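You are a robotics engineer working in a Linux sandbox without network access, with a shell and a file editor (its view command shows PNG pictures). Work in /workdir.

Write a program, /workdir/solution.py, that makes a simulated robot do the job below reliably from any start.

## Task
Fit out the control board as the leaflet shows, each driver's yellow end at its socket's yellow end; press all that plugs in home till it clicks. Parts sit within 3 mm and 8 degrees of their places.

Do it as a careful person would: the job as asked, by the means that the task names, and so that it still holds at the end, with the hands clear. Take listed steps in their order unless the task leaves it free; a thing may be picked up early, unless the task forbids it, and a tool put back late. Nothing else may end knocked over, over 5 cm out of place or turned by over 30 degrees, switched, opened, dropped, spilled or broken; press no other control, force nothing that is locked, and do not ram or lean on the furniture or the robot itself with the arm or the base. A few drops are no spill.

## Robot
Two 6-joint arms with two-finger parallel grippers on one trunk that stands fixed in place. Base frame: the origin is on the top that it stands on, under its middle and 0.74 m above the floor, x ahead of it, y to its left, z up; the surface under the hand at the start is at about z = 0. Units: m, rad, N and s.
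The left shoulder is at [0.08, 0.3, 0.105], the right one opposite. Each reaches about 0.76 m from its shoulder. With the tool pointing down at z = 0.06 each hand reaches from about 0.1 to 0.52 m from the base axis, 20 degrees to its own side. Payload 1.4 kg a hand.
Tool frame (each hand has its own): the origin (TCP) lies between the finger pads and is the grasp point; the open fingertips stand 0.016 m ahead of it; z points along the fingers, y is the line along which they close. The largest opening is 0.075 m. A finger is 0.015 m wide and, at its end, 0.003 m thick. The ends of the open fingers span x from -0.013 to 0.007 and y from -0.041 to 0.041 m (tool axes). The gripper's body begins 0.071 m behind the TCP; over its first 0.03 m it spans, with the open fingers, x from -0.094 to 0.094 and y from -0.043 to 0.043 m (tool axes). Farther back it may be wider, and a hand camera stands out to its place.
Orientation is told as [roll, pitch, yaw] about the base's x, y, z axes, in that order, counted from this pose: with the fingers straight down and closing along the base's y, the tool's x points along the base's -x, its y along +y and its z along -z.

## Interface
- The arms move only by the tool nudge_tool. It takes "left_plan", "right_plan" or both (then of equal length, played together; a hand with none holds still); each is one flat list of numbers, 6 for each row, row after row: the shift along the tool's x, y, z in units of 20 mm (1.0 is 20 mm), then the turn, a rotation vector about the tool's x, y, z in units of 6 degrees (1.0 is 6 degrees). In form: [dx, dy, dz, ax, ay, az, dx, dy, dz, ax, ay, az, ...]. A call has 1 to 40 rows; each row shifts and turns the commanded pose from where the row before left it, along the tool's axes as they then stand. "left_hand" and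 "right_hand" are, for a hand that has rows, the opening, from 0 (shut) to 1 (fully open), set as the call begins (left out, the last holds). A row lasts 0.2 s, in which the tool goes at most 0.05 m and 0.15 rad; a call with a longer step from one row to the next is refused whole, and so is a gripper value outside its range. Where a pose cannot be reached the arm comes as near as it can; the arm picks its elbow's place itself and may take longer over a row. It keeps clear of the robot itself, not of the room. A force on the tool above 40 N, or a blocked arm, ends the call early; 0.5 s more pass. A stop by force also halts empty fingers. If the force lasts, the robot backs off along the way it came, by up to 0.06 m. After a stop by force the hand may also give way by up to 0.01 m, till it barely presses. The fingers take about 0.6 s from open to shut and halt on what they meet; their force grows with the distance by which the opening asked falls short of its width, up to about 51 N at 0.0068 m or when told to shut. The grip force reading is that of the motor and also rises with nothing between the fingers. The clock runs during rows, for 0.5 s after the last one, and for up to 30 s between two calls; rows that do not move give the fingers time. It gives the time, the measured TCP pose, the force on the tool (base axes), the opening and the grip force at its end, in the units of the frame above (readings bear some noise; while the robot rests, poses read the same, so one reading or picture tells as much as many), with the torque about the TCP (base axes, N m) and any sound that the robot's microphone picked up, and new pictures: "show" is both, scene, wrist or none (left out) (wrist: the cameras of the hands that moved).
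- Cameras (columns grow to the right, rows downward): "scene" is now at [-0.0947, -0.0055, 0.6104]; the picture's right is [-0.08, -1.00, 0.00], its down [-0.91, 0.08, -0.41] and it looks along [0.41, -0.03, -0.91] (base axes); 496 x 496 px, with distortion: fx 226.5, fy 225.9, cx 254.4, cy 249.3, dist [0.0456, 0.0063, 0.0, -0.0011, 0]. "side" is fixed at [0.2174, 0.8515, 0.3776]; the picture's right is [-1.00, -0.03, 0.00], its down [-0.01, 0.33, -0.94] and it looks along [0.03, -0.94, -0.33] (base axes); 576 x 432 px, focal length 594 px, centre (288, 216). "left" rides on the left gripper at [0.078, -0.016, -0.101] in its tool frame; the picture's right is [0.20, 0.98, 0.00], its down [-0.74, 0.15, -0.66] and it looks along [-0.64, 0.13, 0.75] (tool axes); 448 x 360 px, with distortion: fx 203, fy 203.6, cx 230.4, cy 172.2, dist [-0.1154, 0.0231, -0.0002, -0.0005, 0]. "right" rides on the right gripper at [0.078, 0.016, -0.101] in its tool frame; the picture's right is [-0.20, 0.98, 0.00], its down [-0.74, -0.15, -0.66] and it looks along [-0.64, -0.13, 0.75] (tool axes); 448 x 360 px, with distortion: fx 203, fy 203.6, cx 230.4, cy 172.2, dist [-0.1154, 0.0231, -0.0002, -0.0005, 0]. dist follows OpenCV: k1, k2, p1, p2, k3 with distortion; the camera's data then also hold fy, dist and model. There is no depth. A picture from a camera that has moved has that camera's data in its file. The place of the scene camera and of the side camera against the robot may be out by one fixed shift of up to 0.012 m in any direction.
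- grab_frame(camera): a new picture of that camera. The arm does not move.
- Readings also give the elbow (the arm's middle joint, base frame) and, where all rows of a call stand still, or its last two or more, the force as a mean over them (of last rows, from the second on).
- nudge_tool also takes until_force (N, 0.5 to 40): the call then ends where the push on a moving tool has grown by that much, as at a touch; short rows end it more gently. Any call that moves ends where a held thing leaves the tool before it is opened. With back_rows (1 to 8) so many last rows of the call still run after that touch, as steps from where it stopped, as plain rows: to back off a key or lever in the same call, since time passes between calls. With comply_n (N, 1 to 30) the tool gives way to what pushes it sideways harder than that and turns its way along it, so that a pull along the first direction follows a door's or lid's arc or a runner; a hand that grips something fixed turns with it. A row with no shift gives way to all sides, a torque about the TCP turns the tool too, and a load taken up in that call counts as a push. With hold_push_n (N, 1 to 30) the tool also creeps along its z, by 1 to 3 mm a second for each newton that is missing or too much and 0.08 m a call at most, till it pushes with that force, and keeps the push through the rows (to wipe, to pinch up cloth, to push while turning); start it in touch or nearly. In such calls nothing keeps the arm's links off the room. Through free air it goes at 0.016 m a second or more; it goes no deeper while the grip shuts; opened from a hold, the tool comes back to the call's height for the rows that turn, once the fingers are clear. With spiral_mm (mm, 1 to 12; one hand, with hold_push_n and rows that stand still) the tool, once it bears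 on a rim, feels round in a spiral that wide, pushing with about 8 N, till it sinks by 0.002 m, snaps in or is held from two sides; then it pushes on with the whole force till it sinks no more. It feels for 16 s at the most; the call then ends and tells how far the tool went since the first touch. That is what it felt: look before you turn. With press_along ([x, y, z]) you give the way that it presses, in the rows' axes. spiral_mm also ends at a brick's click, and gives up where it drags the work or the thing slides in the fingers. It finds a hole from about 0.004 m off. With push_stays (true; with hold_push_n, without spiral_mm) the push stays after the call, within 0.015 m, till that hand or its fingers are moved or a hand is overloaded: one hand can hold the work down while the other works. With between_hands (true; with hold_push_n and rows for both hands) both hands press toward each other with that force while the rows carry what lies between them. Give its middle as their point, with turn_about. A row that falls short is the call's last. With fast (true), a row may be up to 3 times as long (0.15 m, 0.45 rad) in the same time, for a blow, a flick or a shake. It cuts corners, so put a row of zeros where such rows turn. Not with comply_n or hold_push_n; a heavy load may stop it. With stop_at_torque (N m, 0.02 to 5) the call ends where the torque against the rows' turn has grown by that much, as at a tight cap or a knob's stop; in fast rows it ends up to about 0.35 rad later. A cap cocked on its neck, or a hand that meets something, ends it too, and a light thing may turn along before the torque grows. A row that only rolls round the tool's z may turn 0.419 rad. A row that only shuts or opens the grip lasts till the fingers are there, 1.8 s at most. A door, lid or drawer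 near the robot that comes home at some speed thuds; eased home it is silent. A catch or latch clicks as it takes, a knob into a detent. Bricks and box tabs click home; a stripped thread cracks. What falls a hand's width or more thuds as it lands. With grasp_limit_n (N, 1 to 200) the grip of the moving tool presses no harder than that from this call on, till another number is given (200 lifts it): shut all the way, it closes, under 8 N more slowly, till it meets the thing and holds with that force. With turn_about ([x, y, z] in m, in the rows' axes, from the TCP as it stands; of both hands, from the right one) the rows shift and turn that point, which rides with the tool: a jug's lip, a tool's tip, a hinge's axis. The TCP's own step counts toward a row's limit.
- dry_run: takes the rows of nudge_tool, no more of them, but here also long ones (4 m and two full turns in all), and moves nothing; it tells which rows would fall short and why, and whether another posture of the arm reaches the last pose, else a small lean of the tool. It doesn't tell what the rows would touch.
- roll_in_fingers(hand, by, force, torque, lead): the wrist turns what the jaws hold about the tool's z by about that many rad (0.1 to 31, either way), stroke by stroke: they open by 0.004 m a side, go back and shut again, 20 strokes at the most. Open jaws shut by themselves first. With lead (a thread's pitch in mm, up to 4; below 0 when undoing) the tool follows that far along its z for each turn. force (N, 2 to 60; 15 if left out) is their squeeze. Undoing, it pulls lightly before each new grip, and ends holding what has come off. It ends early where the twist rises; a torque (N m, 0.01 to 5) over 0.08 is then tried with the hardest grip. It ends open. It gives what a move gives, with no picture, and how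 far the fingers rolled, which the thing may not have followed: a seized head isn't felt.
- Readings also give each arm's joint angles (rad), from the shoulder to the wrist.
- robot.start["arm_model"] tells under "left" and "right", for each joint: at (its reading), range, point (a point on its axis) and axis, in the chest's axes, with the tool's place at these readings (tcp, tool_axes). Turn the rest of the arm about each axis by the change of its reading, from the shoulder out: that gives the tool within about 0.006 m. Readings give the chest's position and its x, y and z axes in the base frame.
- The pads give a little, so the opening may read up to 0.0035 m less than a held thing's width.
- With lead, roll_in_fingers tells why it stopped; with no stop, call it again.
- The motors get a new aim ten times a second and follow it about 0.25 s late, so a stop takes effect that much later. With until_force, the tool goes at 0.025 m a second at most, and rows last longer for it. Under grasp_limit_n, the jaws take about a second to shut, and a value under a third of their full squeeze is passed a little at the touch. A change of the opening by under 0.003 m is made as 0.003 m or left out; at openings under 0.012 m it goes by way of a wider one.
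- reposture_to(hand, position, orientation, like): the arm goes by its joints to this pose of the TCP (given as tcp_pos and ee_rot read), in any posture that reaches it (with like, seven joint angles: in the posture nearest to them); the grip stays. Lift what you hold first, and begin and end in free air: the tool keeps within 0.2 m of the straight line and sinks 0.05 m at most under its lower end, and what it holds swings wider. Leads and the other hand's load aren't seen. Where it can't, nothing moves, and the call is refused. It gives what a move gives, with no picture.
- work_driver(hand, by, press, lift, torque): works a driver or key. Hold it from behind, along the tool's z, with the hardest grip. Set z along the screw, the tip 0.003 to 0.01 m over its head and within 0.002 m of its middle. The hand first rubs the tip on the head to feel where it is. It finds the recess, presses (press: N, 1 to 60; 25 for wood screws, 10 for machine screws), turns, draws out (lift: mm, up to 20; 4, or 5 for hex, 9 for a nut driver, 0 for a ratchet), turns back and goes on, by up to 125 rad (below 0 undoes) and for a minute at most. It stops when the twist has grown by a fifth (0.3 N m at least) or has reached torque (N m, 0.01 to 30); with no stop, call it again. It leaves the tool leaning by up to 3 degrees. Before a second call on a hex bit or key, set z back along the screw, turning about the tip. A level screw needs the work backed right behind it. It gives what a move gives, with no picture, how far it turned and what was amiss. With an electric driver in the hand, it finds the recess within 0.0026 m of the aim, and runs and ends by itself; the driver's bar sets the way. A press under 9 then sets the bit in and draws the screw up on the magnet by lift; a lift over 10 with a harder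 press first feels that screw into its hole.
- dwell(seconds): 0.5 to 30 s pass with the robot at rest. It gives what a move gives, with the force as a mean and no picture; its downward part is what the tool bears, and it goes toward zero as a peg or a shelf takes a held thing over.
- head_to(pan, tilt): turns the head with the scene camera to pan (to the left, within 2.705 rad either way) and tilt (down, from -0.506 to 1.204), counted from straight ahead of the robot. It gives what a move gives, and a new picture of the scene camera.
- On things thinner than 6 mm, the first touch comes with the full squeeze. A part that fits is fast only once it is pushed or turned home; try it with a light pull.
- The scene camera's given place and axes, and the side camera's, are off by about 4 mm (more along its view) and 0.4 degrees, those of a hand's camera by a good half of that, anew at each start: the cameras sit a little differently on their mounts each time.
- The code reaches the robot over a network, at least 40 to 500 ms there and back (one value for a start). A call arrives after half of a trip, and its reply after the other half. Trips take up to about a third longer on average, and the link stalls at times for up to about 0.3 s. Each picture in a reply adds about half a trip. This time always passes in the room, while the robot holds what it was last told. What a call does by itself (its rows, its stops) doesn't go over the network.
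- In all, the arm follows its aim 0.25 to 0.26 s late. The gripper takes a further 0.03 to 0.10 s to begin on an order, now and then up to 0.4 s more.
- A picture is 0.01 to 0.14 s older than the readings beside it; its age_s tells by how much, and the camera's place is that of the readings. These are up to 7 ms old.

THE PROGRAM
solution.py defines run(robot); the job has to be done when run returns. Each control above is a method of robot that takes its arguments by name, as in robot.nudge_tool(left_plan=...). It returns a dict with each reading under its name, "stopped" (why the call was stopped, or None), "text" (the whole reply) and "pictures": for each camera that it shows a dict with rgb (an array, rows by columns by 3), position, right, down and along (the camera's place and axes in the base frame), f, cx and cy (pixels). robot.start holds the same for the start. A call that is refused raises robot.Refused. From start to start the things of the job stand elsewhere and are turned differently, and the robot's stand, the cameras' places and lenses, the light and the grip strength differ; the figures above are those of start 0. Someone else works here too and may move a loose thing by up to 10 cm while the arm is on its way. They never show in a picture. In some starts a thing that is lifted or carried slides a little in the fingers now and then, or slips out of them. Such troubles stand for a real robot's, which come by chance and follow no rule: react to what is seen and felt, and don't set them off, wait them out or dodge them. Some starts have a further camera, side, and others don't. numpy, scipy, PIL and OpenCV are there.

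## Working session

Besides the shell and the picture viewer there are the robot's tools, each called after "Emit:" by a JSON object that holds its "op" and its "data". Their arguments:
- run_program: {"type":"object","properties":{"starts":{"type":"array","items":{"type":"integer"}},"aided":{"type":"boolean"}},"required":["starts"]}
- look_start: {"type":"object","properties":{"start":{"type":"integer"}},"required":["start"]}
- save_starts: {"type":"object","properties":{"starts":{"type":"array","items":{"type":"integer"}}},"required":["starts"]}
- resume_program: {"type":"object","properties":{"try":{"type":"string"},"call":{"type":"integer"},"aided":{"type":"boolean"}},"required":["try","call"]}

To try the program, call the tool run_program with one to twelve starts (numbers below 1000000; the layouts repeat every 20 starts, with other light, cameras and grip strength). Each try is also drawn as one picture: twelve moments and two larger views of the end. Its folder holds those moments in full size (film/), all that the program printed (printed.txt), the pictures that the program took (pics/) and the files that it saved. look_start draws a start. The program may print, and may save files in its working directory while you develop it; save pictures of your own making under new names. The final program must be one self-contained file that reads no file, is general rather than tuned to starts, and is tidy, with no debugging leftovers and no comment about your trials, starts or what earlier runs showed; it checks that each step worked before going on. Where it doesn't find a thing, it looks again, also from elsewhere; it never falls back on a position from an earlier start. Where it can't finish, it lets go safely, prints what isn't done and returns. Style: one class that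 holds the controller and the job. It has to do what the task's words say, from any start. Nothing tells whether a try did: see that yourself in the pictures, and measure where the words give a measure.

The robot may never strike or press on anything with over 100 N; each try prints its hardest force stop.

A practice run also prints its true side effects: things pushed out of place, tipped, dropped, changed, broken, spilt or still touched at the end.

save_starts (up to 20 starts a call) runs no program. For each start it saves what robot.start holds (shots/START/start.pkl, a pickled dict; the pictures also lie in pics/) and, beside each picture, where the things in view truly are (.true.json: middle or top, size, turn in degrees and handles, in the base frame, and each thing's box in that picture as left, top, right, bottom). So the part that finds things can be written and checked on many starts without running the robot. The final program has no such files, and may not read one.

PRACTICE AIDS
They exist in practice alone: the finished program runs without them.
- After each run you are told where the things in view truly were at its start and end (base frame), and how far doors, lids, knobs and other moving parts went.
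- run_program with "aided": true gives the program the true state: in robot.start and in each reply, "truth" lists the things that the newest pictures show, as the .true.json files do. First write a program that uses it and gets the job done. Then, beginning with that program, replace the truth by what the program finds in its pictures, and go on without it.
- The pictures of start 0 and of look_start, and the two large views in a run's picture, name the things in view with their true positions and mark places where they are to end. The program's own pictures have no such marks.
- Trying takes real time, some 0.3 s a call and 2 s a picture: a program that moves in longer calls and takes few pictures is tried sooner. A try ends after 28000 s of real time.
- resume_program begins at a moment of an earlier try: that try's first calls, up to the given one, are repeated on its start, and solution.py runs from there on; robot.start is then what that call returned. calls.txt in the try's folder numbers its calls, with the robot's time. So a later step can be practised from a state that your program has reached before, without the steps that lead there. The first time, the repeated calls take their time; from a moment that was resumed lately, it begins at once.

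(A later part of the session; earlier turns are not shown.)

```bash
cd /workdir; cat src/h_parts.py src/i_grasps.py
```

```text
from g_survey import *

SIGNS = dict(blue=1, red=1, scarlet=1, green=1, orange=1, purple=1, yellow=1, black=0.5, ivory=0.25)
QUARTER_TURNS = turn_of((spin(Z_AXIS, np.arange(4)[:, None] * np.pi / 2) @ facing(np.r_[np.eye(3), -np.eye(3)])).reshape(-1, 3, 3))
BEDS = [PAINT[name] for name in ('wood', 'grain', 'ply', 'pink')]
BOARD_BEDS = BEDS + [PAINT[name] for name in ('pcb', 'terminal', 'black', 'case', 'yellow', 'cream', 'steel')]


def lying(shape, X):
    """How like a pose is to one in which the shape usually lies, from 0 to 1."""
    return max(0, (shape.ups @ X[2, :3]).max()) ** 20


def alike(a, b):
    return a.shape is b.shape and any(norm(turn_of((inv(a.X) @ b.X @ twin)[:3, :3])) < 0.5 for twin in a.shape.twins)


def distinct(ideas):
    """The best idea of each sort, the best first."""
    ideas = sorted(ideas, key=lambda idea: -idea.value)
    return [idea for k, idea in enumerate(ideas) if not any(alike(idea, better) for better in ideas[:k])]


class Job(Job):
    # ------------------------------------------------------------ finding the parts

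    def aboard(self, spot):
        """Whether a spot lies over the control board."""
        return bool((abs(carry(inv(self.board.X), spot)[:2]) < (0.125, 0.085)).all())

    def known(self, aboard):
        """The things whose place is known, but for those on which parts are looked for."""
        return [t for t in self.things if t.X is not None and t not in [*self.trays.values()] + [self.board] * aboard]

    def marked(self, view, aboard):
        """The view with the signs of unknown parts on the table, or on the control board."""
        signs = np.clip(evidence(view.rgb, list(SIGNS), BOARD_BEDS if aboard else BEDS) - 0.5, 0, 1)
        view.signs = (signs * np.array([*SIGNS.values()], F32)).max(-1) * self.masked(view, things=self.known(aboard)).open
        return view

    def shot(self, view, spot, thing=None, radius=0.028):
        into = inv(self.camera(view))
        return Record(view=view, into=into, others=self.others(view, thing), grain=carry(into, spot)[2] / view.lens.f / MM,
                      grounds=[*grounds_round(view, carry(into, spot), radius), PAINT['pink']])

    def centred(self, views, spot):
        """The middle of what all pictures show near a spot."""
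        steps = np.arange(-0.03, 0.031, 0.003)
        grid = np.stack(np.meshgrid(spot[0] + steps, spot[1] + steps, steps + 0.031 + 0.04 * self.aboard(spot)), -1).reshape(21, -1, 3)
        mass = 1
        for view in views:
            px = pixels(view.lens, carry(inv(self.camera(view)), grid)).astype(F32)
            mass = mass * (0.02 + cv2.remap(blur(np.minimum(view.signs, 0.7), 1), px, None, cv2.INTER_LINEAR))
        for _ in range(6):
            weight = mass * np.exp(-(norm(grid - spot) / 0.02) ** 2)
            spot = np.tensordot(weight, grid) / weight.sum()
        return spot

    def worth(self, shots, shape, poses, reach=0):
        """The evidence for a shape in mm2 a picture, and the poses shifted to where it is best."""
        total, moved = 0, []
        for shot, X in zip(shots, poses):
            Y, value, _ = merit(shot.view, shape, shot.into @ X, shot.others, shot.grounds, reach)
            total += value * shot.grain ** 2
            moved.append(inv(shot.into) @ Y)
        return total / len(shots), moved

    def placed(self, shots, shape, X):
        """An idea of what lies where: a turned shape, shifted onto the pictures."""
        value, poses = self.worth(shots, shape, [X] * len(shots), 5)
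        middles = carry(np.array(poses), shape.middle)
        rays = unit(middles - [inv(shot.into)[:3, 3] for shot in shots])
        across = 1.02 * np.eye(3) - rays[:, :, None] * rays[:, None]
        middle = np.linalg.solve(across.sum(0), np.einsum('nij,nj->i', across, middles))
        return Record(value=value * len(shots) + 150 * lying(shape, X), shape=shape, X=shifted(poses[0], middle - middles[0]))

    def refined(self, shots, idea, softs=(1.2,) * 4 + (0.5,) * 3 + (0,) * 4, flat=False):
        """An idea fitted closely, and rated by its colours, its edges and how flat it lies."""
        shape, X, edges = idea.shape, idea.X, 0
        if flat:
            up = X[:3, :3] @ shape.ups[np.argmax(shape.ups @ X[2, :3])]
            X = twist(np.r_[0, 0, 0, np.cross(up, Z_AXIS)], carry(X, shape.middle)) @ X
        X, poses, cov = align_all(shots, shape, X, softs, 0.002 if flat else 0.4)
        for shot, Y in zip(shots, poses):
            middle = carry(shot.into @ Y, shape.middle)
            fit = compare(shot.view, shape, shot.into @ Y, shot.others, middle, 0)
            edges += fit.edges * shot.grain if fit else 0
        colour = self.worth(shots, shape, poses)[0]
        return Record(value=colour * len(shots) + 0.4 * edges + 150 * lying(shape, X), shape=shape, X=X, colour=colour, edges=edges)

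    def recognise(self, views, spot, shapes):
        """What lies at the spot, and by how much that idea beats any other."""
        spot = self.centred(views, spot)
        shots = [self.shot(view, spot) for view in views]
        ideas = [self.placed(shots, shape, inv(shot.into) @ X) for shape in shapes for shot in shots[-2:]
                 for X in guesses(shot.view, shape, carry(shot.into, spot), shot.grounds, shot.into[:3, 2], 3)]
        ideas = distinct([self.refined(shots, idea) for idea in distinct(ideas)[:5]])
        best = ideas[0]
        turned = [self.placed(shots, shape, best.X @ twist(np.r_[0, 0, 0, turn], shape.core))
                  for shape in shapes if shape.kind == best.shape.kind for turn in QUARTER_TURNS]
        ideas = distinct(ideas + [self.refined(shots, idea) for idea in distinct(turned)[:7] if not alike(idea, best)])
        ideas = distinct(ideas + [self.refined(shots, ideas[0], [0.5] * 3 + [0] * 7, flat) for flat in (False, True)])
        ideas[0].lead = ideas[0].value - max([0] + [idea.value for idea in ideas[1:]])
        ideas[0].ideas = ideas
        return ideas[0]

    def floors(self, *more):
        return joined([walls_of(TABLE, np.eye(4))] + [walls_of(t.shape, t.X) for t in (*self.trays.values(), *more)])

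    def lay(self, part, X):
        """Takes a part to lie at a pose, at the height at which it rests on what is under it."""
        shape, lifts = part.shape, np.arange(-0.003, 0.007, 0.00025)
        if shape.kind == 'stick' and X[2, 1] < 0:
            X = X @ HALF_TURN
        middle, points = carry(X, shape.middle), carry(X, shape.skin[(shape.skin[:, 2] >= 0) | (X[2, 2] < 0.9)])
        points = middle + (points - middle) * (1 if shape.kind == 'bridge' else [0.7, 0.7, 1])
        clear = clearance(self.floors(self.board), points + lifts[:, None, None] * Z_AXIS) > -0.0001
        rests = clear[-1] and not clear[0]
        self.place(part, shifted(X, rests * lifts[clear.argmax()] * Z_AXIS),
                   scatter([0.002, 0.002, 0.0007 if rests else 0.002], np.array([0.04, 0.04, 0.06]) * min(1, 0.04 / shape.radius)))

    def forget(self, part):
        """Gives up the estimate of a part; the search for it will begin where it was."""
        self.hints.append(self.middle(part))
        part.X = part.holder = None

    def find_bridge(self, bridge, views):
        """Finds the bridge, however it lies, in pictures from above."""
        shape, paints = bridge.shape, ['grey', 'black']
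        plan = self.plan(views, 0.033, paints, BEDS) * self.area()[..., None]
        found = [plan_search(plan, shape, paints, np.arange(45) * np.pi / 22.5, spin(X_AXIS, roll))[0][1]
                 for roll in np.arange(5) * np.pi / 4]
        spot = np.median(carry(np.array(found), shape.middle), 0)
        shots = [Record(view=view, into=inv(self.camera(view)), others=self.others(view, bridge), grounds=BEDS, grain=1)
                 for view in views]
        shots = sorted(shots, key=lambda shot: -self.worth([shot], shape, found[:1], 10)[0])[:3]
        ideas = [self.refined(shots, self.placed(shots, shape, shifted(X, 0.004 * Z_AXIS)), [3] * 5 + [1.5] * 5 + [0.5] * 5)
                 for X in found]
        best = max(ideas, key=lambda idea: idea.value)
        self.log('bridge', [int(i.value) for i in ideas], best.X[:3, 3], best.X[2, :3])
        if best.value > 1000:
            self.lay(bridge, best.X)

    def area(self):
        """The cells of the plan where parts may lie."""
        return (PLAN_X > 0.125) & (PLAN_X < 0.6) & (abs(PLAN_Y - self.board.X[1, 3]) < 0.56)

    def blobs(self, views, aboard):
        """Spots on the table, or on the control board, where the pictures show something unknown; the clearest first."""
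        maps, strength, height = [self.marked(view, aboard).signs for view in views], 0, 0
        for level in (0.047, 0.057, 0.07) if aboard else (0.005, 0.015, 0.025, 0.04):
            total, weight = 0, 0.5
            for view, signs in zip(views, maps):
                px, shown = plan_pixels(view, self.camera(view), level)
                total, weight = total + cv2.remap(signs, px, None, cv2.INTER_LINEAR) * shown, weight + shown
            mean = blur((total / weight).astype(F32), 1.3) * self.area()
            height, strength = np.where(mean > strength, level, height), np.maximum(mean, strength)
        peaks = np.flatnonzero((strength == cv2.dilate(strength, np.ones((9, 9), np.uint8))) & (strength > 0.05))
        peaks = peaks[np.argsort(-strength.flat[peaks])]
        spots = np.c_[PLAN_X.flat[peaks], PLAN_Y.flat[peaks], height.flat[peaks]]
        return [spot for spot in spots if self.aboard(spot) == aboard and self.vacant(spot)]

    def vacant(self, spot):
        """Whether a spot lies clear of all that is known."""
        known = joined([walls_of(t.shape, self.where(t)) for t in self.known(self.aboard(spot))])
        return clearance(known, spot + np.outer([0, 0.008], Z_AXIS)) > 0.008

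    def identify(self, spot):
        """Looks at a spot from several sides till it is clear which of the missing parts lies there, and how."""
        hand, aboard, views, sides, idea = HANDS[int(spot[1] < 0)], self.aboard(spot), [], [], None
        missing = {id(part.shape): part for part in self.parts if part.X is None and part.shape.kind != 'bridge'}

        def cost(side, far):
            if not sides:
                return 1.5 * (1 - side[:, 2]) + 8 * far
            total = 3 * np.maximum((side @ np.array(sides).T).max(1) - 0.55, 0) + 4 * np.maximum(0.5 - side[:, 2], 0) + 8 * far
            return total - (abs(side @ idea.X[:3, 0]) if idea else 0)

        self.rest(OTHER[hand])
        for _ in range(4):
            sides.append(self.viewpoint(hand, spot, 0.11, 0.19, cost))
            views.append(self.snap(hand))
            for thing in (self.board, self.trays[hand]):
                self.sight_large(thing, views[-1])
            view = self.marked(views[-1], aboard)
            seen = carry(inv(self.camera(view)), spot)
            near = crop(view.signs, window_of(view.lens, seen[None], 0.022 * view.lens.f / seen[2]))
            if near.sum() * (seen[2] / view.lens.f / MM) ** 2 < 25:
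                return
            if len(views) > 1:
                idea = self.recognise(views, spot, [part.shape for part in missing.values()])
                self.log('idea', spot * 1e3, len(views), idea.shape.kind, idea.shape.colour, int(idea.value), int(idea.lead), idea.X[2, :3])
                if idea.value < 90 * len(views):
                    return
                spot = carry(idea.X, idea.shape.middle)
                if idea.lead > 120 and idea.value > 200 * len(views):
                    break
        if idea.value > 120 * len(views):
            self.lay(missing[id(idea.shape)], idea.X)

    def examine(self, spots):
        """Identifies what lies at these spots, as long as parts are missing."""
        while spots and any(part.X is None for part in self.parts[:-1]):
            spot = spots.pop(0)
            self.fence_in(0, [other for other in spots[:12] if norm(other - spot) > 0.03])
            with suppress(Setback):
                self.identify(spot)
            spots = [other for other in spots if self.vacant(other)]
        self.fence_in(0)

    def find_parts(self, shape):
        """Looks for the parts whose place is not known, till one more of this shape is found."""
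        def missing():
            return sum(part.X is None and part.shape is shape for part in self.parts)

        before, hints, self.hints = missing(), self.hints, []
        self.examine([spot for spot in hints if spot[2] < 0.04 + 0.05 * self.aboard(spot)])
        if missing() < before:
            return
        views, bridge = self.survey(), self.parts[-1]
        if bridge.X is None:
            self.find_bridge(bridge, views)
        self.examine(self.blobs(views, False)[:24])
        if missing() >= before:
            self.examine(self.blobs(views, True)[:4])
        if missing() >= before:
            self.forget_loose()
            raise Setback(f'the {shape.colour} {shape.kind} is not found')
from h_parts import *

SLACK, LEAST_OPENING = 0.006, 0.013


def grasps_of(shape):
    """Ways to hold a part: the tool's pose in its frame, the width, the middle and the area of the contact."""
    low, high = shape.corners.min(1), shape.corners.max(1)
    cell, rows = max(MM, shape.radius / 50), []
    for axis in (1, 2) if shape.kind == 'bridge' else (0, 1):
        y = np.eye(3)[axis]
        steps = [np.arange(a + cell / 2, b, cell) if k != axis else [0] for k, (a, b) in enumerate(zip(low.min(0), high.max(0)))]
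        points = np.stack(np.meshgrid(*steps), -1).reshape(-1, 3)
        inside = (((points[:, None] > low) & (points[:, None] < high)) | (y > 0)).all(-1)
        faces = np.array([np.where(inside, reach, -1).max(1) for reach in (high[:, axis], -low[:, axis])])
        body = inside[:, low[:, 2] >= 0].any(1)
        for z in spin(y, np.arange(24) * np.pi / 12) @ np.roll(y, 1):
            for R in (np.c_[np.cross(way, z), way, z] for way in (y, -y)):
                P = points @ R
                (x0, _, z0), x1 = P[body].min(0), P[body, 0].max()
                if shape.kind == 'bridge':
                    z0 = P[body & (abs(points[:, 0]) < 0.02), 2].min()
                across, depth = np.meshgrid(np.linspace(-1, 1, 5) * min((x1 - x0) / 4, 0.02), [3.5, 4.5, 6, 8, 10.5, 14, 19])
                origins = np.c_[across.ravel() + (x0 + x1) / 2, np.zeros(depth.size), z0 + depth.ravel() * MM] - TIP
                x, back = P[:, 0] - origins[:, :1], TIP[2] - (P[:, 2] - origins[:, 2:])
                under = (back > 0) & (x < 0.0068) & (x > -0.0034 - 0.89 * back)
                reach = np.where(under, faces[:, None], -1).max(-1)
                touch = (under & body & (back < 0.023) & (x > -0.014)) & (faces[:, None] > reach[..., None] - 0.0012)
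                area = touch.sum(-1).min(0) * (cell / MM) ** 2
                for k in np.flatnonzero((area > 22) & (reach.sum(0) < 0.06)):
                    offset = y * (reach[0, k] - reach[1, k]) / 2
                    rows.append((pose(R, R @ origins[k] + offset), reach[:, k].sum(), points[touch[:, k].all(0) | touch[0, k]].mean(0) + offset, area[k]))
    G, width, contact, area = map(np.array, zip(*rows))
    firm = 25 / area + 10 * abs(contact[:, 0]) * (shape.kind == 'bridge')
    return Record(G=G, width=width, give=0.0045 + 0 * width, contact=contact, firm=firm, cost=firm)


def some(grasps, which, extra=0):
    """A choice of grasps, with more cost."""
    return Record(**{key: values[which] + (extra if key == 'cost' else 0) for key, values in vars(grasps).items()})


def cheapest(grasps):
    return grasps.cost.min(initial=np.inf)


def backed(M, distance):
    return M @ pose(p=-distance * Z_AXIS)


def wide_of(width):
    return np.maximum(width + SLACK, LEAST_OPENING)


def pinch_cost(room, enough):
    """The cost of passing something with little room."""
    return np.maximum(1 - room / enough, 0) ** 2


class Job(Job):
    # ------------------------------------------------------------ choosing how to hold a part

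    def grasps(self, shape):
        if shape.grasps is None:
            shape.grasps = grasps_of(shape)
        return shape.grasps

    def rough_grasps(self, part, count=3000):
        """Ways to pinch a lying part across its middle, whichever faces or edges the fingers meet."""
        X, middle = self.where(part), self.middle(part)
        R = spin(Z_AXIS, self.rng.uniform(-np.pi, np.pi, count)) @ spin(Y_AXIS, self.rng.uniform(-1, 1, count)) @ DOWN
        points = carry(X, part.shape.verts) - middle
        across, depth = R[:, :, 1] @ points.T, self.rng.uniform(0.2, 0.9, count) * points[:, 2].min()
        tips = middle + R[:, :, 1] * (across.max(1) + across.min(1))[:, None] / 2 + depth[:, None] * Z_AXIS
        width = np.ptp(across, axis=1)
        cost = 30 * width + 50 * depth
        rough = Record(G=inv(X) @ pose(R, tips - R @ TIP), width=width, give=width, contact=0 * tips, firm=cost + 3, cost=cost)
        return some(rough, width < 0.06)

    def beam(self, grasps, count):
        """Cheap grasps of many sorts."""
        return some(grasps, np.argsort(grasps.cost + 0.6 * self.rng.random(len(grasps.cost)))[:count])

    def workable(self, hand, grasps, X, lift, lean, walls):
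        """The grasps that a hand can reach and leave at a part's pose and carry off by a lift; with their cost there."""
        M = X @ grasps.G
        q, reach = self.joints(hand, np.array([M, backed(M, 0.035), shifted(M, lift)]))
        tilt, reach = np.arccos(np.clip(-M[:, 2, 2], -1, 1)), reach.min(0)
        keep = (reach > 0.06) & (tilt < lean)
        grasps, q, M = some(grasps, keep, (tilt ** 2 + pinch_cost(reach, 0.25))[keep]), q[0, keep], M[keep]
        grasps.q = q
        if not keep.any():
            return grasps
        opening = wide_of(grasps.width)[:, None, None]
        room = self.room(hand, q, walls, opening, False, 0.006)
        aside = self.room(hand, self.joints(hand, shifted(M, 0.004 * Z_AXIS))[0], walls, opening, False, 0.006)
        keep = room > -0.0015
        return some(grasps, keep, (0.7 * pinch_cost(aside, 0.004) + 0.5 * pinch_cost(room, 0.0008))[keep])

    def lift_of(self, part):
        """The move that takes a part off the table or out of a socket."""
        return 0.025 * self.where(part)[:3, 2] if part.holder == 'board' else 0.04 * Z_AXIS

    def picks(self, hand, part, grasps=None):
        return self.workable(hand, grasps or self.grasps(part.shape), self.where(part), self.lift_of(part), 1.0, self.walls(None, [part]))

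    def fittings(self, hand, part, step, grasps):
        """The grasps with which a hand can plug a part in, each with the seat, in the board's frame, that it leads to."""
        found, walls = [], self.walls(None, [part])
        for twin in step.shape.twins:
            X = self.board.X @ step.seat @ twin
            fits = self.workable(hand, grasps, X, (step.shape.plug + 0.02) * unit(X[:3, 2] + Z_AXIS), 0.75, walls)
            aim = strain(hand, fits.q, X[:3, 3], -18 * X[:3, 2])
            fits.cost += 0.6 * fits.cost + 60 * norm(fits.contact[:, :2]) + 1.5 * norm(aim) + 3 * (joint_room(fits.q + aim) < 0.03)
            fits.cost += 0.5 * (step.shape.kind == 'stick') * (fits.G[:, 2, 0] > 0)  # The hand would shade it from its camera.
            fits.seat = np.broadcast_to(step.seat @ twin, fits.G.shape)
            found.append(vars(fits))
        return Record(**{key: np.concatenate([fits[key] for fits in found]) for key in found[0]})

    def pass_costs(self, giver, given, taken):
        """For each pair of grasps: the cost of passing the part from the one to the other."""
        rel = inv(given.G)[:, None] @ taken.G
        cost, balls = np.full(rel.shape[:2], np.inf), self.close_balls[OTHER[giver]]
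        planes, corners = walls_of(hand_shape(giver, 0, SLACK), np.eye(4))
        pairs = np.argwhere(rel[..., 2, 2] < 0.35)
        for a, b in (chunk.T for chunk in np.array_split(pairs, len(pairs) // 200 + 1) if len(chunk)):
            points = carry(rel[a, b], balls.points + balls.sides * (taken.width[b, None, None] + SLACK / 2))
            body = clearance((planes[12:], corners[12:]), points[:, balls.radii > 0], 0.004, 0.01)
            points[..., 1] = abs(points[..., 1]) - given.width[a, None] / 2
            room = np.minimum(body, clearance((planes[6:12], corners[6:12]), points, balls.radii, 0.006))
            cost[a, b] = np.where(room > 0.0005, 1 + 2.5 * pinch_cost(room, 0.005), np.inf)
        return cost

    def best_plan(self, part, step):
        """The cheapest chain of (hand, grasp) that takes a part from where it is to its seat, and its cost."""
        every, plans = self.grasps(part.shape), []
        ends = {hand: self.beam(self.fittings(hand, part, step, every), 120) for hand in HANDS}
        starts = {part.holder: self.as_held(part)} if part.holder else {hand: self.picks(hand, part) for hand in HANDS}
        for passes in range(3):
            for hand, first in starts.items():
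                if 1.5 * passes + cheapest(first) >= min([np.inf] + [plan.cost for plan in plans]):
                    continue
                hands = [(hand, OTHER[hand])[k % 2] for k in range(passes + 1)]
                layers = [self.beam(first, 120), self.beam(every, 200)][:passes] + [ends[hands[-1]]] if passes else [
                    self.fittings(hand, part, step, first)]
                if not len(layers[-1].cost):
                    continue
                total, back = layers[0].cost, []
                for giver, given, taken in zip(hands, layers, layers[1:]):
                    sums = total[:, None] + self.pass_costs(giver, given, taken) + taken.cost
                    total, back = sums.min(0), [sums.argmin(0)] + back
                chosen = [total.argmin()]
                for links in back:
                    chosen.insert(0, links[chosen[0]])
                plans.append(Record(cost=total.min(), hands=hands, grasps=[some(*pair) for pair in zip(layers, chosen)]))
        return min(plans, key=lambda plan: plan.cost, default=Record(cost=np.inf))

    def as_held(self, part):
        return Record(G=inv(part.X)[None], width=part.grasp.width[None], contact=part.grasp.contact[None],
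                      cost=np.array([part.grasp.firm]))
```

```bash
cd /workdir; cat src/j_handle.py
```

```text
from i_grasps import *

IN_FINGERS = scatter([0.0012, 0.0004, 0.0012], [0.025, 0.07, 0.025])
SLIPS = {None: scatter([0.004, 0.004, 0.0003], [0.03, 0.03, 0.15]), 'board': scatter([0.0015, 0.0015, 0.004], [0.1, 0.1, 0.06]),
         **dict.fromkeys(HANDS, scatter([0.003, 0.0003, 0.003], [0.02, 0.2, 0.02]))}
SOFTS = [(1.2, 4), (0.5, 3), (0, 4)]
PLAIN = ('stick', 'relay')


def support(fit, miss, cov):
    """The log likelihood of a fit, if the belief that it misses has this covariance."""
    pull, firm = fit.pull + fit.info @ miss, np.eye(6) + cov @ fit.info
    return (pull @ np.linalg.solve(firm, cov @ pull) - np.linalg.slogdet(firm)[1]) / 2


class Job(Job):
    # ------------------------------------------------------------ taking and passing a part

    def fit_part(self, part, view, belief, wide):
        """The best fit of a part within the belief, or within the wide one if that is clearly better."""
        shape, others = part.shape, self.others(view, part)
        grounds = [*BEDS, PAINT['pcb']] if shape.kind == 'bridge' else grounds_round(view, belief.pivot, 1.5 * shape.radius)
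        X, _, area = merit(view, shape, belief.X, others, grounds, 12)
        if area < 80:
            return None
        if shape.kind in PLAIN:
            fits = [trace(view, shape, others, prior, self.rng) for prior in (belief, wide, wide)]
        else:
            fits = [align(view, shape, belief.X, others, belief, SOFTS[1:])]
            fits += [align(view, shape, start, others, wide, SOFTS) for start in (belief.X, X)]
        for fit in filter(None, fits):
            colour, fit.near = merit(view, shape, fit.X, others, grounds)[1] / area, fit is fits[0]
            if shape.kind in PLAIN:
                fit.value = fit.score + (0.05 + 8 / fit.length) * fit.near
                fit.there = fit.score + 2 * colour > 2.8 or part.holder in HANDS
            else:
                fit.value = colour + fit.edges / area + 0.12 * fit.near
                fit.there = max(colour + 0.5 * fit.edges / area, fit.edges / area + 0.3 * (part.holder in HANDS)) > 0.2
            fit.words = 'area', int(area), 'colour', colour, 'values', np.array([f.value for f in fits if f and hasattr(f, 'value')])
        return max(filter(None, fits), key=lambda fit: fit.value, default=None)

    def sight_part(self, part, view):
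        """Measures a part in a picture; tells whether it is there, or None if the picture cannot show it."""
        belief, size = self.belief(part, view), part.shape.radius / MM
        own, slip = belief.J[:, part.cells], SLIPS[part.holder]
        wide = Record(X=belief.X, pivot=belief.pivot, cov=belief.cov + own @ slip @ own.T)
        fit = self.fit_part(part, view, belief, wide)
        if fit is None:
            return None
        # A part's outline tells little of its distance and of how it leans toward the camera.
        doubt = scatter([1e-4, 1e-4, norm(belief.pivot) / size], np.array([0.8, 0.8, 0.15]) / size, facing(belief.pivot))
        fit.pull, fit.info = (np.linalg.solve(np.eye(6) + fit.info @ doubt, term) for term in (fit.pull, fit.info))
        miss = gap(fit.X, belief.X, belief.pivot)
        odds = support(fit, miss, wide.cov) - support(fit, miss, belief.cov)
        self.log('part', part.name, part.holder, view.name, 'near' if fit.near else 'wide', fit.there, *fit.words, 'miss', miss * 1e3, 'odds', odds)
        if fit.there:
            self.loosen(part, slip * (not fit.near and odds > (-1 if part.shape.kind in PLAIN else 4)))
            self.fuse(part, view, fit, belief.pivot)
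        return bool(fit.there)

    def look(self, hand, part):
        """Measures the boards and a part in a picture from a hand; tells what was seen of the control board and the part."""
        view = self.snap(hand)
        board = self.sight_board(view)
        for tray in self.trays.values():
            self.sight_large(tray, view)
        seen = Record(board=board, part=self.sight_part(part, view))
        self.shown(view, part)
        return seen

    def go(self, hand, M):
        q, reach = self.joints(hand, M)
        if reach < 0:
            raise Setback(f'the {hand} hand cannot reach there')
        self.travel(hand, q)

    def fingers(self, hand, opening):
        self.nudge(hand, STILL, opening)

    def take(self, hand, part, grasp):
        """Brings open fingers round a part, looking at it on the way, and shuts them."""
        depth = min(TIP[2] - carry(inv(grasp.G), part.shape.verts)[:, 2].min(), 0.025)
        self.fingers(hand, wide_of(grasp.width))
        self.go(hand, backed(self.where(part) @ grasp.G, depth + 0.03))
        for back in (depth + 0.004, depth + 0.004, 0):
            if self.look(hand, part).part is False and part.holder not in HANDS:
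                self.forget(part)
                raise Setback(f'the {part.name} is not where it was')
            miss = self.settle(hand, backed(self.where(part) @ grasp.G, back))
        if miss > 0.003:
            raise Setback(f'the {hand} hand is held off the {part.name}')
        self.fingers(hand, 0)
        self.log('shut', hand, self.opening[hand] * 1e3, grasp.width * 1e3, self.reply[hand + '_gripper_force'])
        if not -grasp.give < self.opening[hand] - grasp.width < 0.002 or self.opening[hand] < 0.0004:
            self.fingers(hand, wide_of(grasp.width))
            self.back_off(hand)
            if part.holder not in HANDS:
                self.forget(part)
            raise Setback(f'the {hand} hand has missed the {part.name}')
        self.attach(hand, part, grasp)

    def attach(self, hand, part, grasp):
        """Takes in that the fingers have shut on a part and have centred it."""
        off = gap(inv(self.tool(hand)) @ self.where(part), inv(grasp.G), np.zeros(3))
        self.place(part, twist(off * [1, 0, 1, 0, 1, 0], np.zeros(3)) @ inv(grasp.G), IN_FINGERS, hand)
        part.grasp = grasp

    def pick(self, hand, part, grasp):
        self.rest(OTHER[hand])
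        lift = self.lift_of(part)
        self.take(hand, part, grasp)
        self.settle(hand, shifted(self.tool(hand), lift), tries=1)
        self.look(hand, part)

    def meeting(self, part, grasp, count=20000):
        """A posture for the hand that holds a part, in which the other can take it."""
        giver, taker = part.holder, OTHER[part.holder]
        turns = facing(self.rng.normal(size=(count, 3))) @ spin(Z_AXIS, self.rng.uniform(-np.pi, np.pi, count))
        M = pose(turns, self.rng.uniform((0.2, -0.12, 0.12), (0.38, 0.12, 0.27), (count, 3)))
        N = M @ part.X @ grasp.G
        keep = (joints_for(giver, M)[1] > 0.1) & (joints_for(taker, N)[1] > 0.1)
        (a, reach_a), (b, reach_b) = (self.joints(hand, np.array([T[keep], backed(T[keep], 0.055)])) for hand, T in ((giver, M), (taker, N)))
        cost = 3 * pinch_cost(np.minimum(reach_a, reach_b).min(0), 0.35) + 0.2 * norm((a[0] - self.q[giver]) * JOINT_WEIGHTS) + 3 * M[keep, 2, 3]
        walls = self.walls(None)
        for k in np.argsort(cost)[:60]:
            if min(self.room(giver, a[:, k], walls).min(), self.room(taker, b[:, k], walls).min()) < 0.025:
                continue
            arms = [self.arm_shapes(hand, Record(q={hand: q[0, k]}, opening=self.opening))[:-1] for hand, q in ((giver, a), (taker, b))]
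            if all(self.room(hand, q[:, k], joined([walls_of(*link) for link in arm])).min() > 0.025
                   for hand, q, arm in zip((taker, giver), (b, a), arms)):
                return a[0, k]
        raise Setback('the hands find no place to meet')

    def pass_on(self, part, grasp):
        giver, taker, width = part.holder, OTHER[part.holder], part.grasp.width
        self.rest(taker)
        self.travel(giver, self.meeting(part, grasp))
        self.look(giver, part)
        self.take(taker, part, grasp)
        self.fingers(giver, wide_of(width))
        self.settle(giver, backed(self.tool(giver), 0.045), tries=1)
        for hand in (taker, giver):
            self.look(hand, part)
        self.rest(giver)

    def set_down(self, part, count=4000):
        """Lays a held part on a free spot of the table or of a parts board."""
        hand, shape = part.holder, part.shape
        R = facing(0.4 * self.rng.normal(size=(count, 3)) - Z_AXIS) @ spin(Z_AXIS, self.rng.uniform(-np.pi, np.pi, count))
        X = pose(R @ part.X[:3, :3])
        spots = np.c_[self.rng.uniform((0.17, -0.4), (0.45, 0.4), (count, 2)), self.rng.choice([0, 0.009], count)]
        points, own = carry(X, shape.verts), carry(X @ inv(part.X), hand_shape(hand, wide_of(part.grasp.width)).verts)
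        drop = np.maximum(points[..., 2].min(1) - own[..., 2].min(1), 0) + 0.002
        X = shifted(X, spots - np.c_[points.mean(1)[:, :2], points[..., 2].min(1) - drop])
        M = X @ inv(part.X)
        q, reach = self.joints(hand, np.array([M, backed(M, 0.035), shifted(M, 0.04 * Z_AXIS)]))
        cost = pinch_cost(reach.min(0), 0.3) + 3 * norm(spots - (0.3, 0, 0)) + 200 * drop - 3 * (X[:, 2, :3] @ shape.ups.T).max(1)
        walls, floors = self.walls(None), self.floors()
        free = (reach.min(0) > 0.06) & (clearance(walls, spots[:, None] + 0.004 * Z_AXIS) > 0.003)
        for k in [k for k in np.argsort(cost) if free[k]][:600]:
            patch = np.c_[carry(X[k], shape.skin)[:, :2], np.full(len(shape.skin), spots[k, 2])]
            around = (patch + 0.012 * np.array([X_AXIS, -X_AXIS, Y_AXIS, -Y_AXIS])[:, None]).reshape(-1, 3)
            if (clearance(walls, around + 0.004 * Z_AXIS) > 0 > clearance(floors, patch[:, None] - 0.002 * Z_AXIS).max()
                    and self.room(hand, q[:, k], walls, wide_of(part.grasp.width), False).min() > 0.001):
                self.rest(OTHER[hand])
                self.travel(hand, q[2, k])
                self.settle(hand, M[k], 0.001)
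                self.let_go(part, None)
                self.forget(part)
                return
        raise Setback(f'there is no free spot for the {part.name}')

    def shift(self, part):
        """Moves a part that cannot be gripped properly where it lies to a free spot."""
        rough = self.rough_grasps(part)
        for hand, grasps in sorted(((hand, self.picks(hand, part, rough)) for hand in HANDS), key=lambda pair: cheapest(pair[1])):
            if len(grasps.cost):
                self.pick(hand, part, some(grasps, grasps.cost.argmin()))
                return self.set_down(part)
        self.forget(part)
        raise Setback(f'no hand can take the {part.name}')

    def let_go(self, part, holder):
        """Opens the fingers round a part that the table or the control board bears, and draws them back."""
        hand = part.holder
        self.release(part, holder)
        self.fingers(hand, wide_of(part.grasp.width))
        self.settle(hand, backed(self.tool(hand), 0.035), tries=1)

    def release(self, part, holder):
        self.place(part, (inv(self.board.X) if holder else np.eye(4)) @ self.where(part), scatter(0.001, 0.04), holder)

    def shown(self, view, part):
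        pass
```

```bash
cd /workdir; cat src/k_plug.py src/l_job.py; cat dev/wrapper_full.py
```

```text
from j_handle import *

SEARCH_GRID = np.stack(np.meshgrid(*[np.arange(-16, 17) * 0.00025] * 2), -1)
PLAY = dict(driver=1.1, fuse=1.1, relay=1, radio=0.7, stick=0.7, bridge=0.8)
IN_MOUTH, HOME = 0.003, 0.002


class Job(Job):
    # ------------------------------------------------------------ pressing

    def press(self, hand, point, way, travel, forces):
        """Moves the tool along a way and presses there ever harder, till it clicks or gives way. The push stays."""
        clicks, touch = self.clicks, self.joints(hand, shifted(self.tool(hand), way * travel))[0]
        path = self.leg(hand, self.q[hand], touch, 0.004)
        for force in forces:
            aim = touch + strain(hand, touch, point, way * force)
            if joint_room(aim) < 0.01:
                break
            self.aims[hand] = aim
            stopped = self.follow(hand, np.r_[path, self.leg(hand, path[-1], aim, 0.008, 0.04)[1:], [aim] * 2])
            gone, path = gap(self.tool(hand), self.links(hand, touch)[-1], point), aim[None]
            self.log('press', hand, force, np.array(self.reply.get(hand + '_mean force', 0)), gone * 1e3, self.reply.get('heard', ''))
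            if stopped:
                del self.aims[hand]
                raise Setback(f'the {hand} hand was stopped: {stopped}')
            if self.clicks > clicks or norm(gone[:3]) > 0.012:
                break

    def fingertips(self, hand, points, way, depth, walls, extra=0):
        """The best pose, in the board's frame, for shut fingers to press on one of these points; it must be free at a depth."""
        R = facing(way + 0.25 * self.rng.normal(size=points.shape)) @ spin(Z_AXIS, self.rng.uniform(-np.pi, np.pi, len(points)))
        tips = TIP + np.clip((way @ R)[:, :1] * 0.03, -0.004, 0.004) * X_AXIS
        M = pose(R, points - (R @ tips[..., None])[..., 0])
        q, reach = self.joints(hand, np.array([shifted(M, depth * way), shifted(M, -0.03 * way)]))
        aim = strain(hand, q[0], points, 28 * way)
        cost = 2 * norm(aim) + pinch_cost(reach.min(0), 0.25) + extra
        order = [k for k in np.argsort(cost) if reach[:, k].min() > 0.05 and joint_room(q[0, k] + aim[k]) > 0.03]
        other = joined([walls_of(*shape) for shape in self.arm_shapes(OTHER[hand])])
        for first in range(0, len(order), 60):
            some = np.array(order[first:first + 60])
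            room = np.minimum(self.room(hand, q[0, some], walls, 0), self.room(hand, q[:, some], other, 0).min(0) - 0.022)
            if room.max() > 0.002:
                k = some[np.argmin(np.where(room > 0.002, cost[some] + pinch_cost(room, 0.008), np.inf))]
                return Record(cost=cost[k], hand=hand, M=inv(self.board.X) @ M[k], point=carry(inv(M[k]), points[k]))
        return Record(cost=np.inf)

    def poise(self, tips, part, way):
        """Brings shut fingers near to where they are to press, looking on the way."""
        self.fingers(tips.hand, 0)
        self.go(tips.hand, shifted(self.board.X @ tips.M, -0.025 * way))
        self.look(tips.hand, part)
        self.settle(tips.hand, shifted(self.board.X @ tips.M, -0.008 * way), 0.001)
        self.look(tips.hand, part)

    def press_with_tips(self, tips, way, forces):
        self.settle(tips.hand, shifted(self.board.X @ tips.M, -0.002 * way), 0.001)
        self.press(tips.hand, carry(self.tool(tips.hand), tips.point), way, 0.003, forces)

    def hold_board(self, hand, part, seat, count=6000):
        """Holds the control board down, as near as may be to the line of a level push, if the hand can reach it."""
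        spots = np.c_[self.rng.uniform((-0.02, -0.068), (0.108, 0.068), (count, 2)), np.full(count, 0.04)]
        tips = self.fingertips(hand, carry(self.board.X, spots), -Z_AXIS, -0.005, self.walls(None), 20 * abs(spots[:, 0] - seat[0, 3]))
        self.log('hold', hand, tips.cost, tips.M[:3, 3] if np.isfinite(tips.cost) else '')
        if np.isfinite(tips.cost):
            self.poise(tips, part, -Z_AXIS)
            self.press_with_tips(tips, -Z_AXIS, [10, 28])

    # ------------------------------------------------------------ plugging a part in

    def tool_for(self, part, seat, lift, aside=(0, 0)):
        """The tool's pose that puts its part over the seat."""
        return self.board.X @ seat @ pose(p=[*aside, lift]) @ inv(part.X)

    def on_seat(self, part, seat):
        """A part's pose in the frame of its seat."""
        return inv(self.board.X @ seat) @ self.where(part)

    def rise(self, part, seat):
        """How far a part's highest side still stands off its seat."""
        return carry(self.on_seat(part, seat), part.shape.verts * [1, 1, 0])[:, 2].max()

    def sunk(self, part, seat):
        """Whether a part's plug is in the socket."""
        off = gap(self.on_seat(part, seat), np.eye(4), np.zeros(3))
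        return self.rise(part, seat) < part.shape.plug - IN_MOUTH and norm(off[:3] * [1, 1, 0.3]) < 0.005 and norm(off[3:]) < 0.3

    def watch(self, part):
        """Brings the free hand's camera to see a held part from another side; tells whether it could."""
        hand, spot = OTHER[part.holder], self.where(part)[:3, 3]
        own = unit(carry(self.tool(part.holder), self.mounts[part.holder][:3, 3]) - spot)
        try:
            self.viewpoint(hand, spot, 0.11, 0.3, lambda side, far: 3 * (side @ own) ** 2 + 3 * (side[:, 2] - 0.45) ** 2 + 10 * far,
                           part, -0.72, 12000)
        except Setback:
            return False
        return True

    def bear(self, part, seat):
        """Takes in that a part stands on the rim of its socket."""
        X, axis = seat @ pose(p=part.shape.plug * Z_AXIS), np.r_[seat[:3, 2], 0, 0, 0]
        self.loosen(part, IN_FINGERS / 2)
        self.fuse(part, self.board, Record(X=X, info=np.outer(axis, axis) / 0.0006 ** 2, pull=np.zeros(6)), X[:3, 3])

    def likeliest(self, part, seat, misses):
        """Where to aim beside the seat, when the part did not go in with the tool at these poses in the seat's frame."""
        cov = seat[:3, :2].T @ self.belief(part, self.board, pivot=seat[:3, 3]).cov[:3, :3] @ seat[:3, :2]
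        cov += (0.0004 + 0.00015 * len(misses)) ** 2 * np.eye(2)
        chance = np.exp(-(SEARCH_GRID @ np.linalg.inv(cov) * SEARCH_GRID).sum(-1) / 2)
        for M in misses:
            chance *= 1 - 0.9 * np.exp(-(norm(SEARCH_GRID - (M @ part.X)[:2, 3]) / MM / PLAY[part.shape.kind]) ** 4)
        return SEARCH_GRID.reshape(-1, 2)[blur(chance, 2).argmax()]

    def push(self, part, travel, forces):
        hand, X = part.holder, self.where(part)
        self.press(hand, X[:3, 3], -X[:3, 2], travel, forces)
        self.ease(hand)

    def hover(self, part, seat, lift, aside=(0, 0), within=0.001):
        """Holds a part over its seat, provided that the hand, as it now holds the part, has room to plug it in."""
        hand = part.holder
        q, reach = self.joints(hand, self.tool_for(part, seat, 0, aside))
        if reach < 0 or self.room(hand, q, self.walls(None, [part]), load=False) < -0.0025:
            raise Setback(f'the {part.name} sits askew in the fingers')
        self.settle(hand, self.tool_for(part, seat, part.shape.plug + lift, aside), within, 6)

    def enter(self, part, seat, aside):
        """Sets a held part lightly on its socket, and again if it lands wide of the aim."""
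        for _ in range(4):
            self.hover(part, seat, 0.0015, aside, 0.0005)
            self.push(part, 0.004, [5])
            self.log('PECK', aside * 1e3, gap(self.on_seat(part, seat), np.eye(4), np.zeros(3)) * 1e3)
            wide = norm(self.on_seat(part, seat)[:2, 3] - aside)
            if wide < 0.8 * MM * PLAY[part.shape.kind] or self.sunk(part, seat):
                break
        if wide > 0.005:
            raise Setback(f'the {part.name} is held off its socket')

    def plug_in(self, part, seat):
        """Brings a held part to its socket, feels for the way in, presses and lets go; tells whether it clicked."""
        hand, helper, shape = part.holder, OTHER[part.holder], part.shape
        eyes, misses, clicks = [hand], [], self.clicks
        self.rest(helper)
        self.go(hand, shifted(self.tool_for(part, seat, shape.plug + 0.004), 0.035 * Z_AXIS))
        self.look(hand, part)
        if shape.kind == 'stick' and self.watch(part):
            self.look(helper, part)
        self.hover(part, seat, 0.004)
        sure = self.look(hand, part).board and shape.kind != 'bridge'
        for attempt in range(10):
            if shape.kind == 'stick':
                if attempt == 0:
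                    self.hold_board(helper, part, seat)
            elif attempt == bool(sure) and self.watch(part):
                self.look(helper, part)
                eyes.append(helper)
            self.enter(part, seat, self.likeliest(part, seat, misses))
            misses.append(inv(self.board.X @ seat) @ self.tool(hand))
            for stroke in range(3):
                if self.clicks > clicks or stroke and not self.sunk(part, seat):
                    break
                self.push(part, 0, [10, 14, 18, 22 + 2 * (attempt > 1)] if shape.kind != 'bridge' else [8, 14])
            for eye in eyes * (self.clicks == clicks):
                self.look(eye, part)
            self.log('SEAT', attempt, self.clicks > clicks, gap(self.on_seat(part, seat), np.eye(4), np.zeros(3)) * 1e3, self.rise(part, seat) * 1e3)
            if self.clicks > clicks or self.sunk(part, seat):
                break
            self.bear(part, seat)
        else:
            raise Setback(f'the {part.name} does not go in')
        self.let_go(part, 'board')
        self.back_off(helper)
        return self.clicks > clicks

    def press_home(self, part, seat):
        """Presses on the top of a part that stands in its socket; tells the hand that did, and whether it clicked."""
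        for hand in HANDS:
            self.rest(hand)
        way, clicks, top = -(self.board.X @ seat)[:3, 2], self.clicks, carry(self.where(part), part.shape.top)
        walls, depth = self.walls(None, [part]), max(self.rise(part, seat), 0) + 0.001
        tips = min((self.fingertips(hand, np.tile(top, (1500, 1)), way, depth, walls) for hand in HANDS), key=lambda tips: tips.cost)
        if not np.isfinite(tips.cost):
            raise Setback(f'no hand can press on the {part.name}')
        hand = tips.hand
        self.poise(tips, part, way)
        if part.shape.kind == 'stick':
            self.hold_board(OTHER[hand], part, seat)
        self.press_with_tips(tips, way, [12, 18, 22, 26, 30, 34])
        self.ease(hand)
        self.settle(hand, shifted(self.tool(hand), -0.025 * way), tries=1)
        self.back_off(OTHER[hand])
        return hand, self.clicks > clicks
from k_plug import *

TOO_AWKWARD = 12


class Job(Job):
    # ------------------------------------------------------------ the job

    def socket_of(self, part, step):
        """The seat of a step in which a part stands, if it does."""
        return next((seat for seat in step.seat @ np.array(step.shape.twins) if self.sunk(part, seat)), None)

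    def confirm(self, step, part, seat, hand, clicked):
        """Looks at a part that has been put in. It is done if it has clicked, or sits low after being pressed twice."""
        seen = self.look(hand, part).part
        self.log('END', step.name, clicked, seen, gap(self.on_seat(part, seat), np.eye(4), np.zeros(3)) * 1e3)
        low = seen is not False and self.sunk(part, seat) and self.rise(part, seat) < HOME
        if clicked or low and (step.presses > 1 or step.shape.kind == 'bridge'):
            self.place(part, seat, scatter(0.0003, 0.01), 'board')
            step.part = part
        elif seen is False:
            self.forget(part)

    def ease_of(self, part):
        return min(cheapest(self.picks(hand, part)) for hand in HANDS)

    def advance(self, step):
        """Takes the next action that a step needs."""
        held = [part for part in self.parts if part.holder in HANDS]
        if held and held[0].shape is not step.shape:
            return self.set_down(held[0])
        fitted = [other.part for other in self.steps]
        parts = held or [part for part in self.parts if part.shape is step.shape and part.X is not None and part not in fitted]
        if not parts:
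            return self.find_parts(step.shape)
        part = min(parts, key=lambda part: part.holder is None and self.socket_of(part, step) is None and self.ease_of(part))
        seat = None if held else self.socket_of(part, step)
        if seat is not None and step.presses < 2:
            step.presses += 1
            return self.confirm(step, part, seat, *self.press_home(part, seat))
        plan = self.best_plan(part, step)
        if plan.cost > TOO_AWKWARD:
            return self.set_down(part) if held else self.shift(part)
        self.log('PLAN', step.name, plan.cost, plan.hands, np.array([g.cost for g in plan.grasps]))
        if not held:
            step.presses = 0
            self.pick(plan.hands[0], part, plan.grasps[0])
        elif len(plan.hands) > 1:
            self.pass_on(part, plan.grasps[1])
        else:
            seat = plan.grasps[0].seat
            self.confirm(step, part, seat, plan.hands[0], self.plug_in(part, seat))

    def attempt(self, action, *arguments):
        """Runs an action; after a setback the hands are drawn back. Tells whether it worked."""
        try:
            action(*arguments)
            return True
        except Setback as trouble:
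            print(trouble)
            self.log('SETBACK', trouble)
        self.fence_in(0)
        for hand in sorted(HANDS, key=lambda hand: self.held(hand) is None):
            with suppress(Setback):
                self.back_off(hand)
        return False

    def fit(self, step):
        setbacks = 0
        for _ in range(24):
            if step.part is None and setbacks < 8:
                setbacks += not self.attempt(self.advance, step)

    def clear_away(self, hand):
        """Lays down what a hand still holds and takes the hand out of the way."""
        if self.held(hand):
            self.set_down(self.held(hand))
        self.rest(hand)

    def work(self):
        if self.first_look():
            for step in self.steps[:-1] + self.steps:
                self.fit(step)
            for hand in HANDS:
                any(self.attempt(self.clear_away, hand) for _ in range(3))
        undone = [step.name for step in self.steps if step.part is None]
        print('Not done: ' + ', '.join(undone) if undone else 'All parts are fitted.')
import sys,os,shutil
if not os.path.exists('src'): shutil.copytree('/workdir/src','src',ignore=shutil.ignore_patterns('__pycache__'))
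sys.path[:0]=['/workdir/dev']
from rec import *
sys.path.insert(0,os.path.abspath('src'))
from l_job import *
import resource
class Enough(BaseException): pass
def run(robot):
    cv2.setNumThreads(1); robot=Recorder(robot); j=Job(); j.setup(robot); logger(j); shower(j); events(j); fit=j.fit; log=j.log; n=[0]
    def fit_saved(step):
        if step.part is None:
            save(j,f'job_{robot.n}.pkl'); j.log('STEP',step.name); fit(step)
    def counted(*w):
        log(*w); n[0]+=w[0]=='SETBACK'
        if n[0]>11 or j.reply['time_s']>1700 or os.path.exists('/workdir/STOP'): raise Enough
    j.fit=fit_saved; j.log=counted
    try: j.work()
    except Enough: print('cut short')
    save(j,'job_end.pkl')
    print('cpu %d s, %d MB'%(time.process_time(),resource.getrusage(0).ru_maxrss/1024))
```

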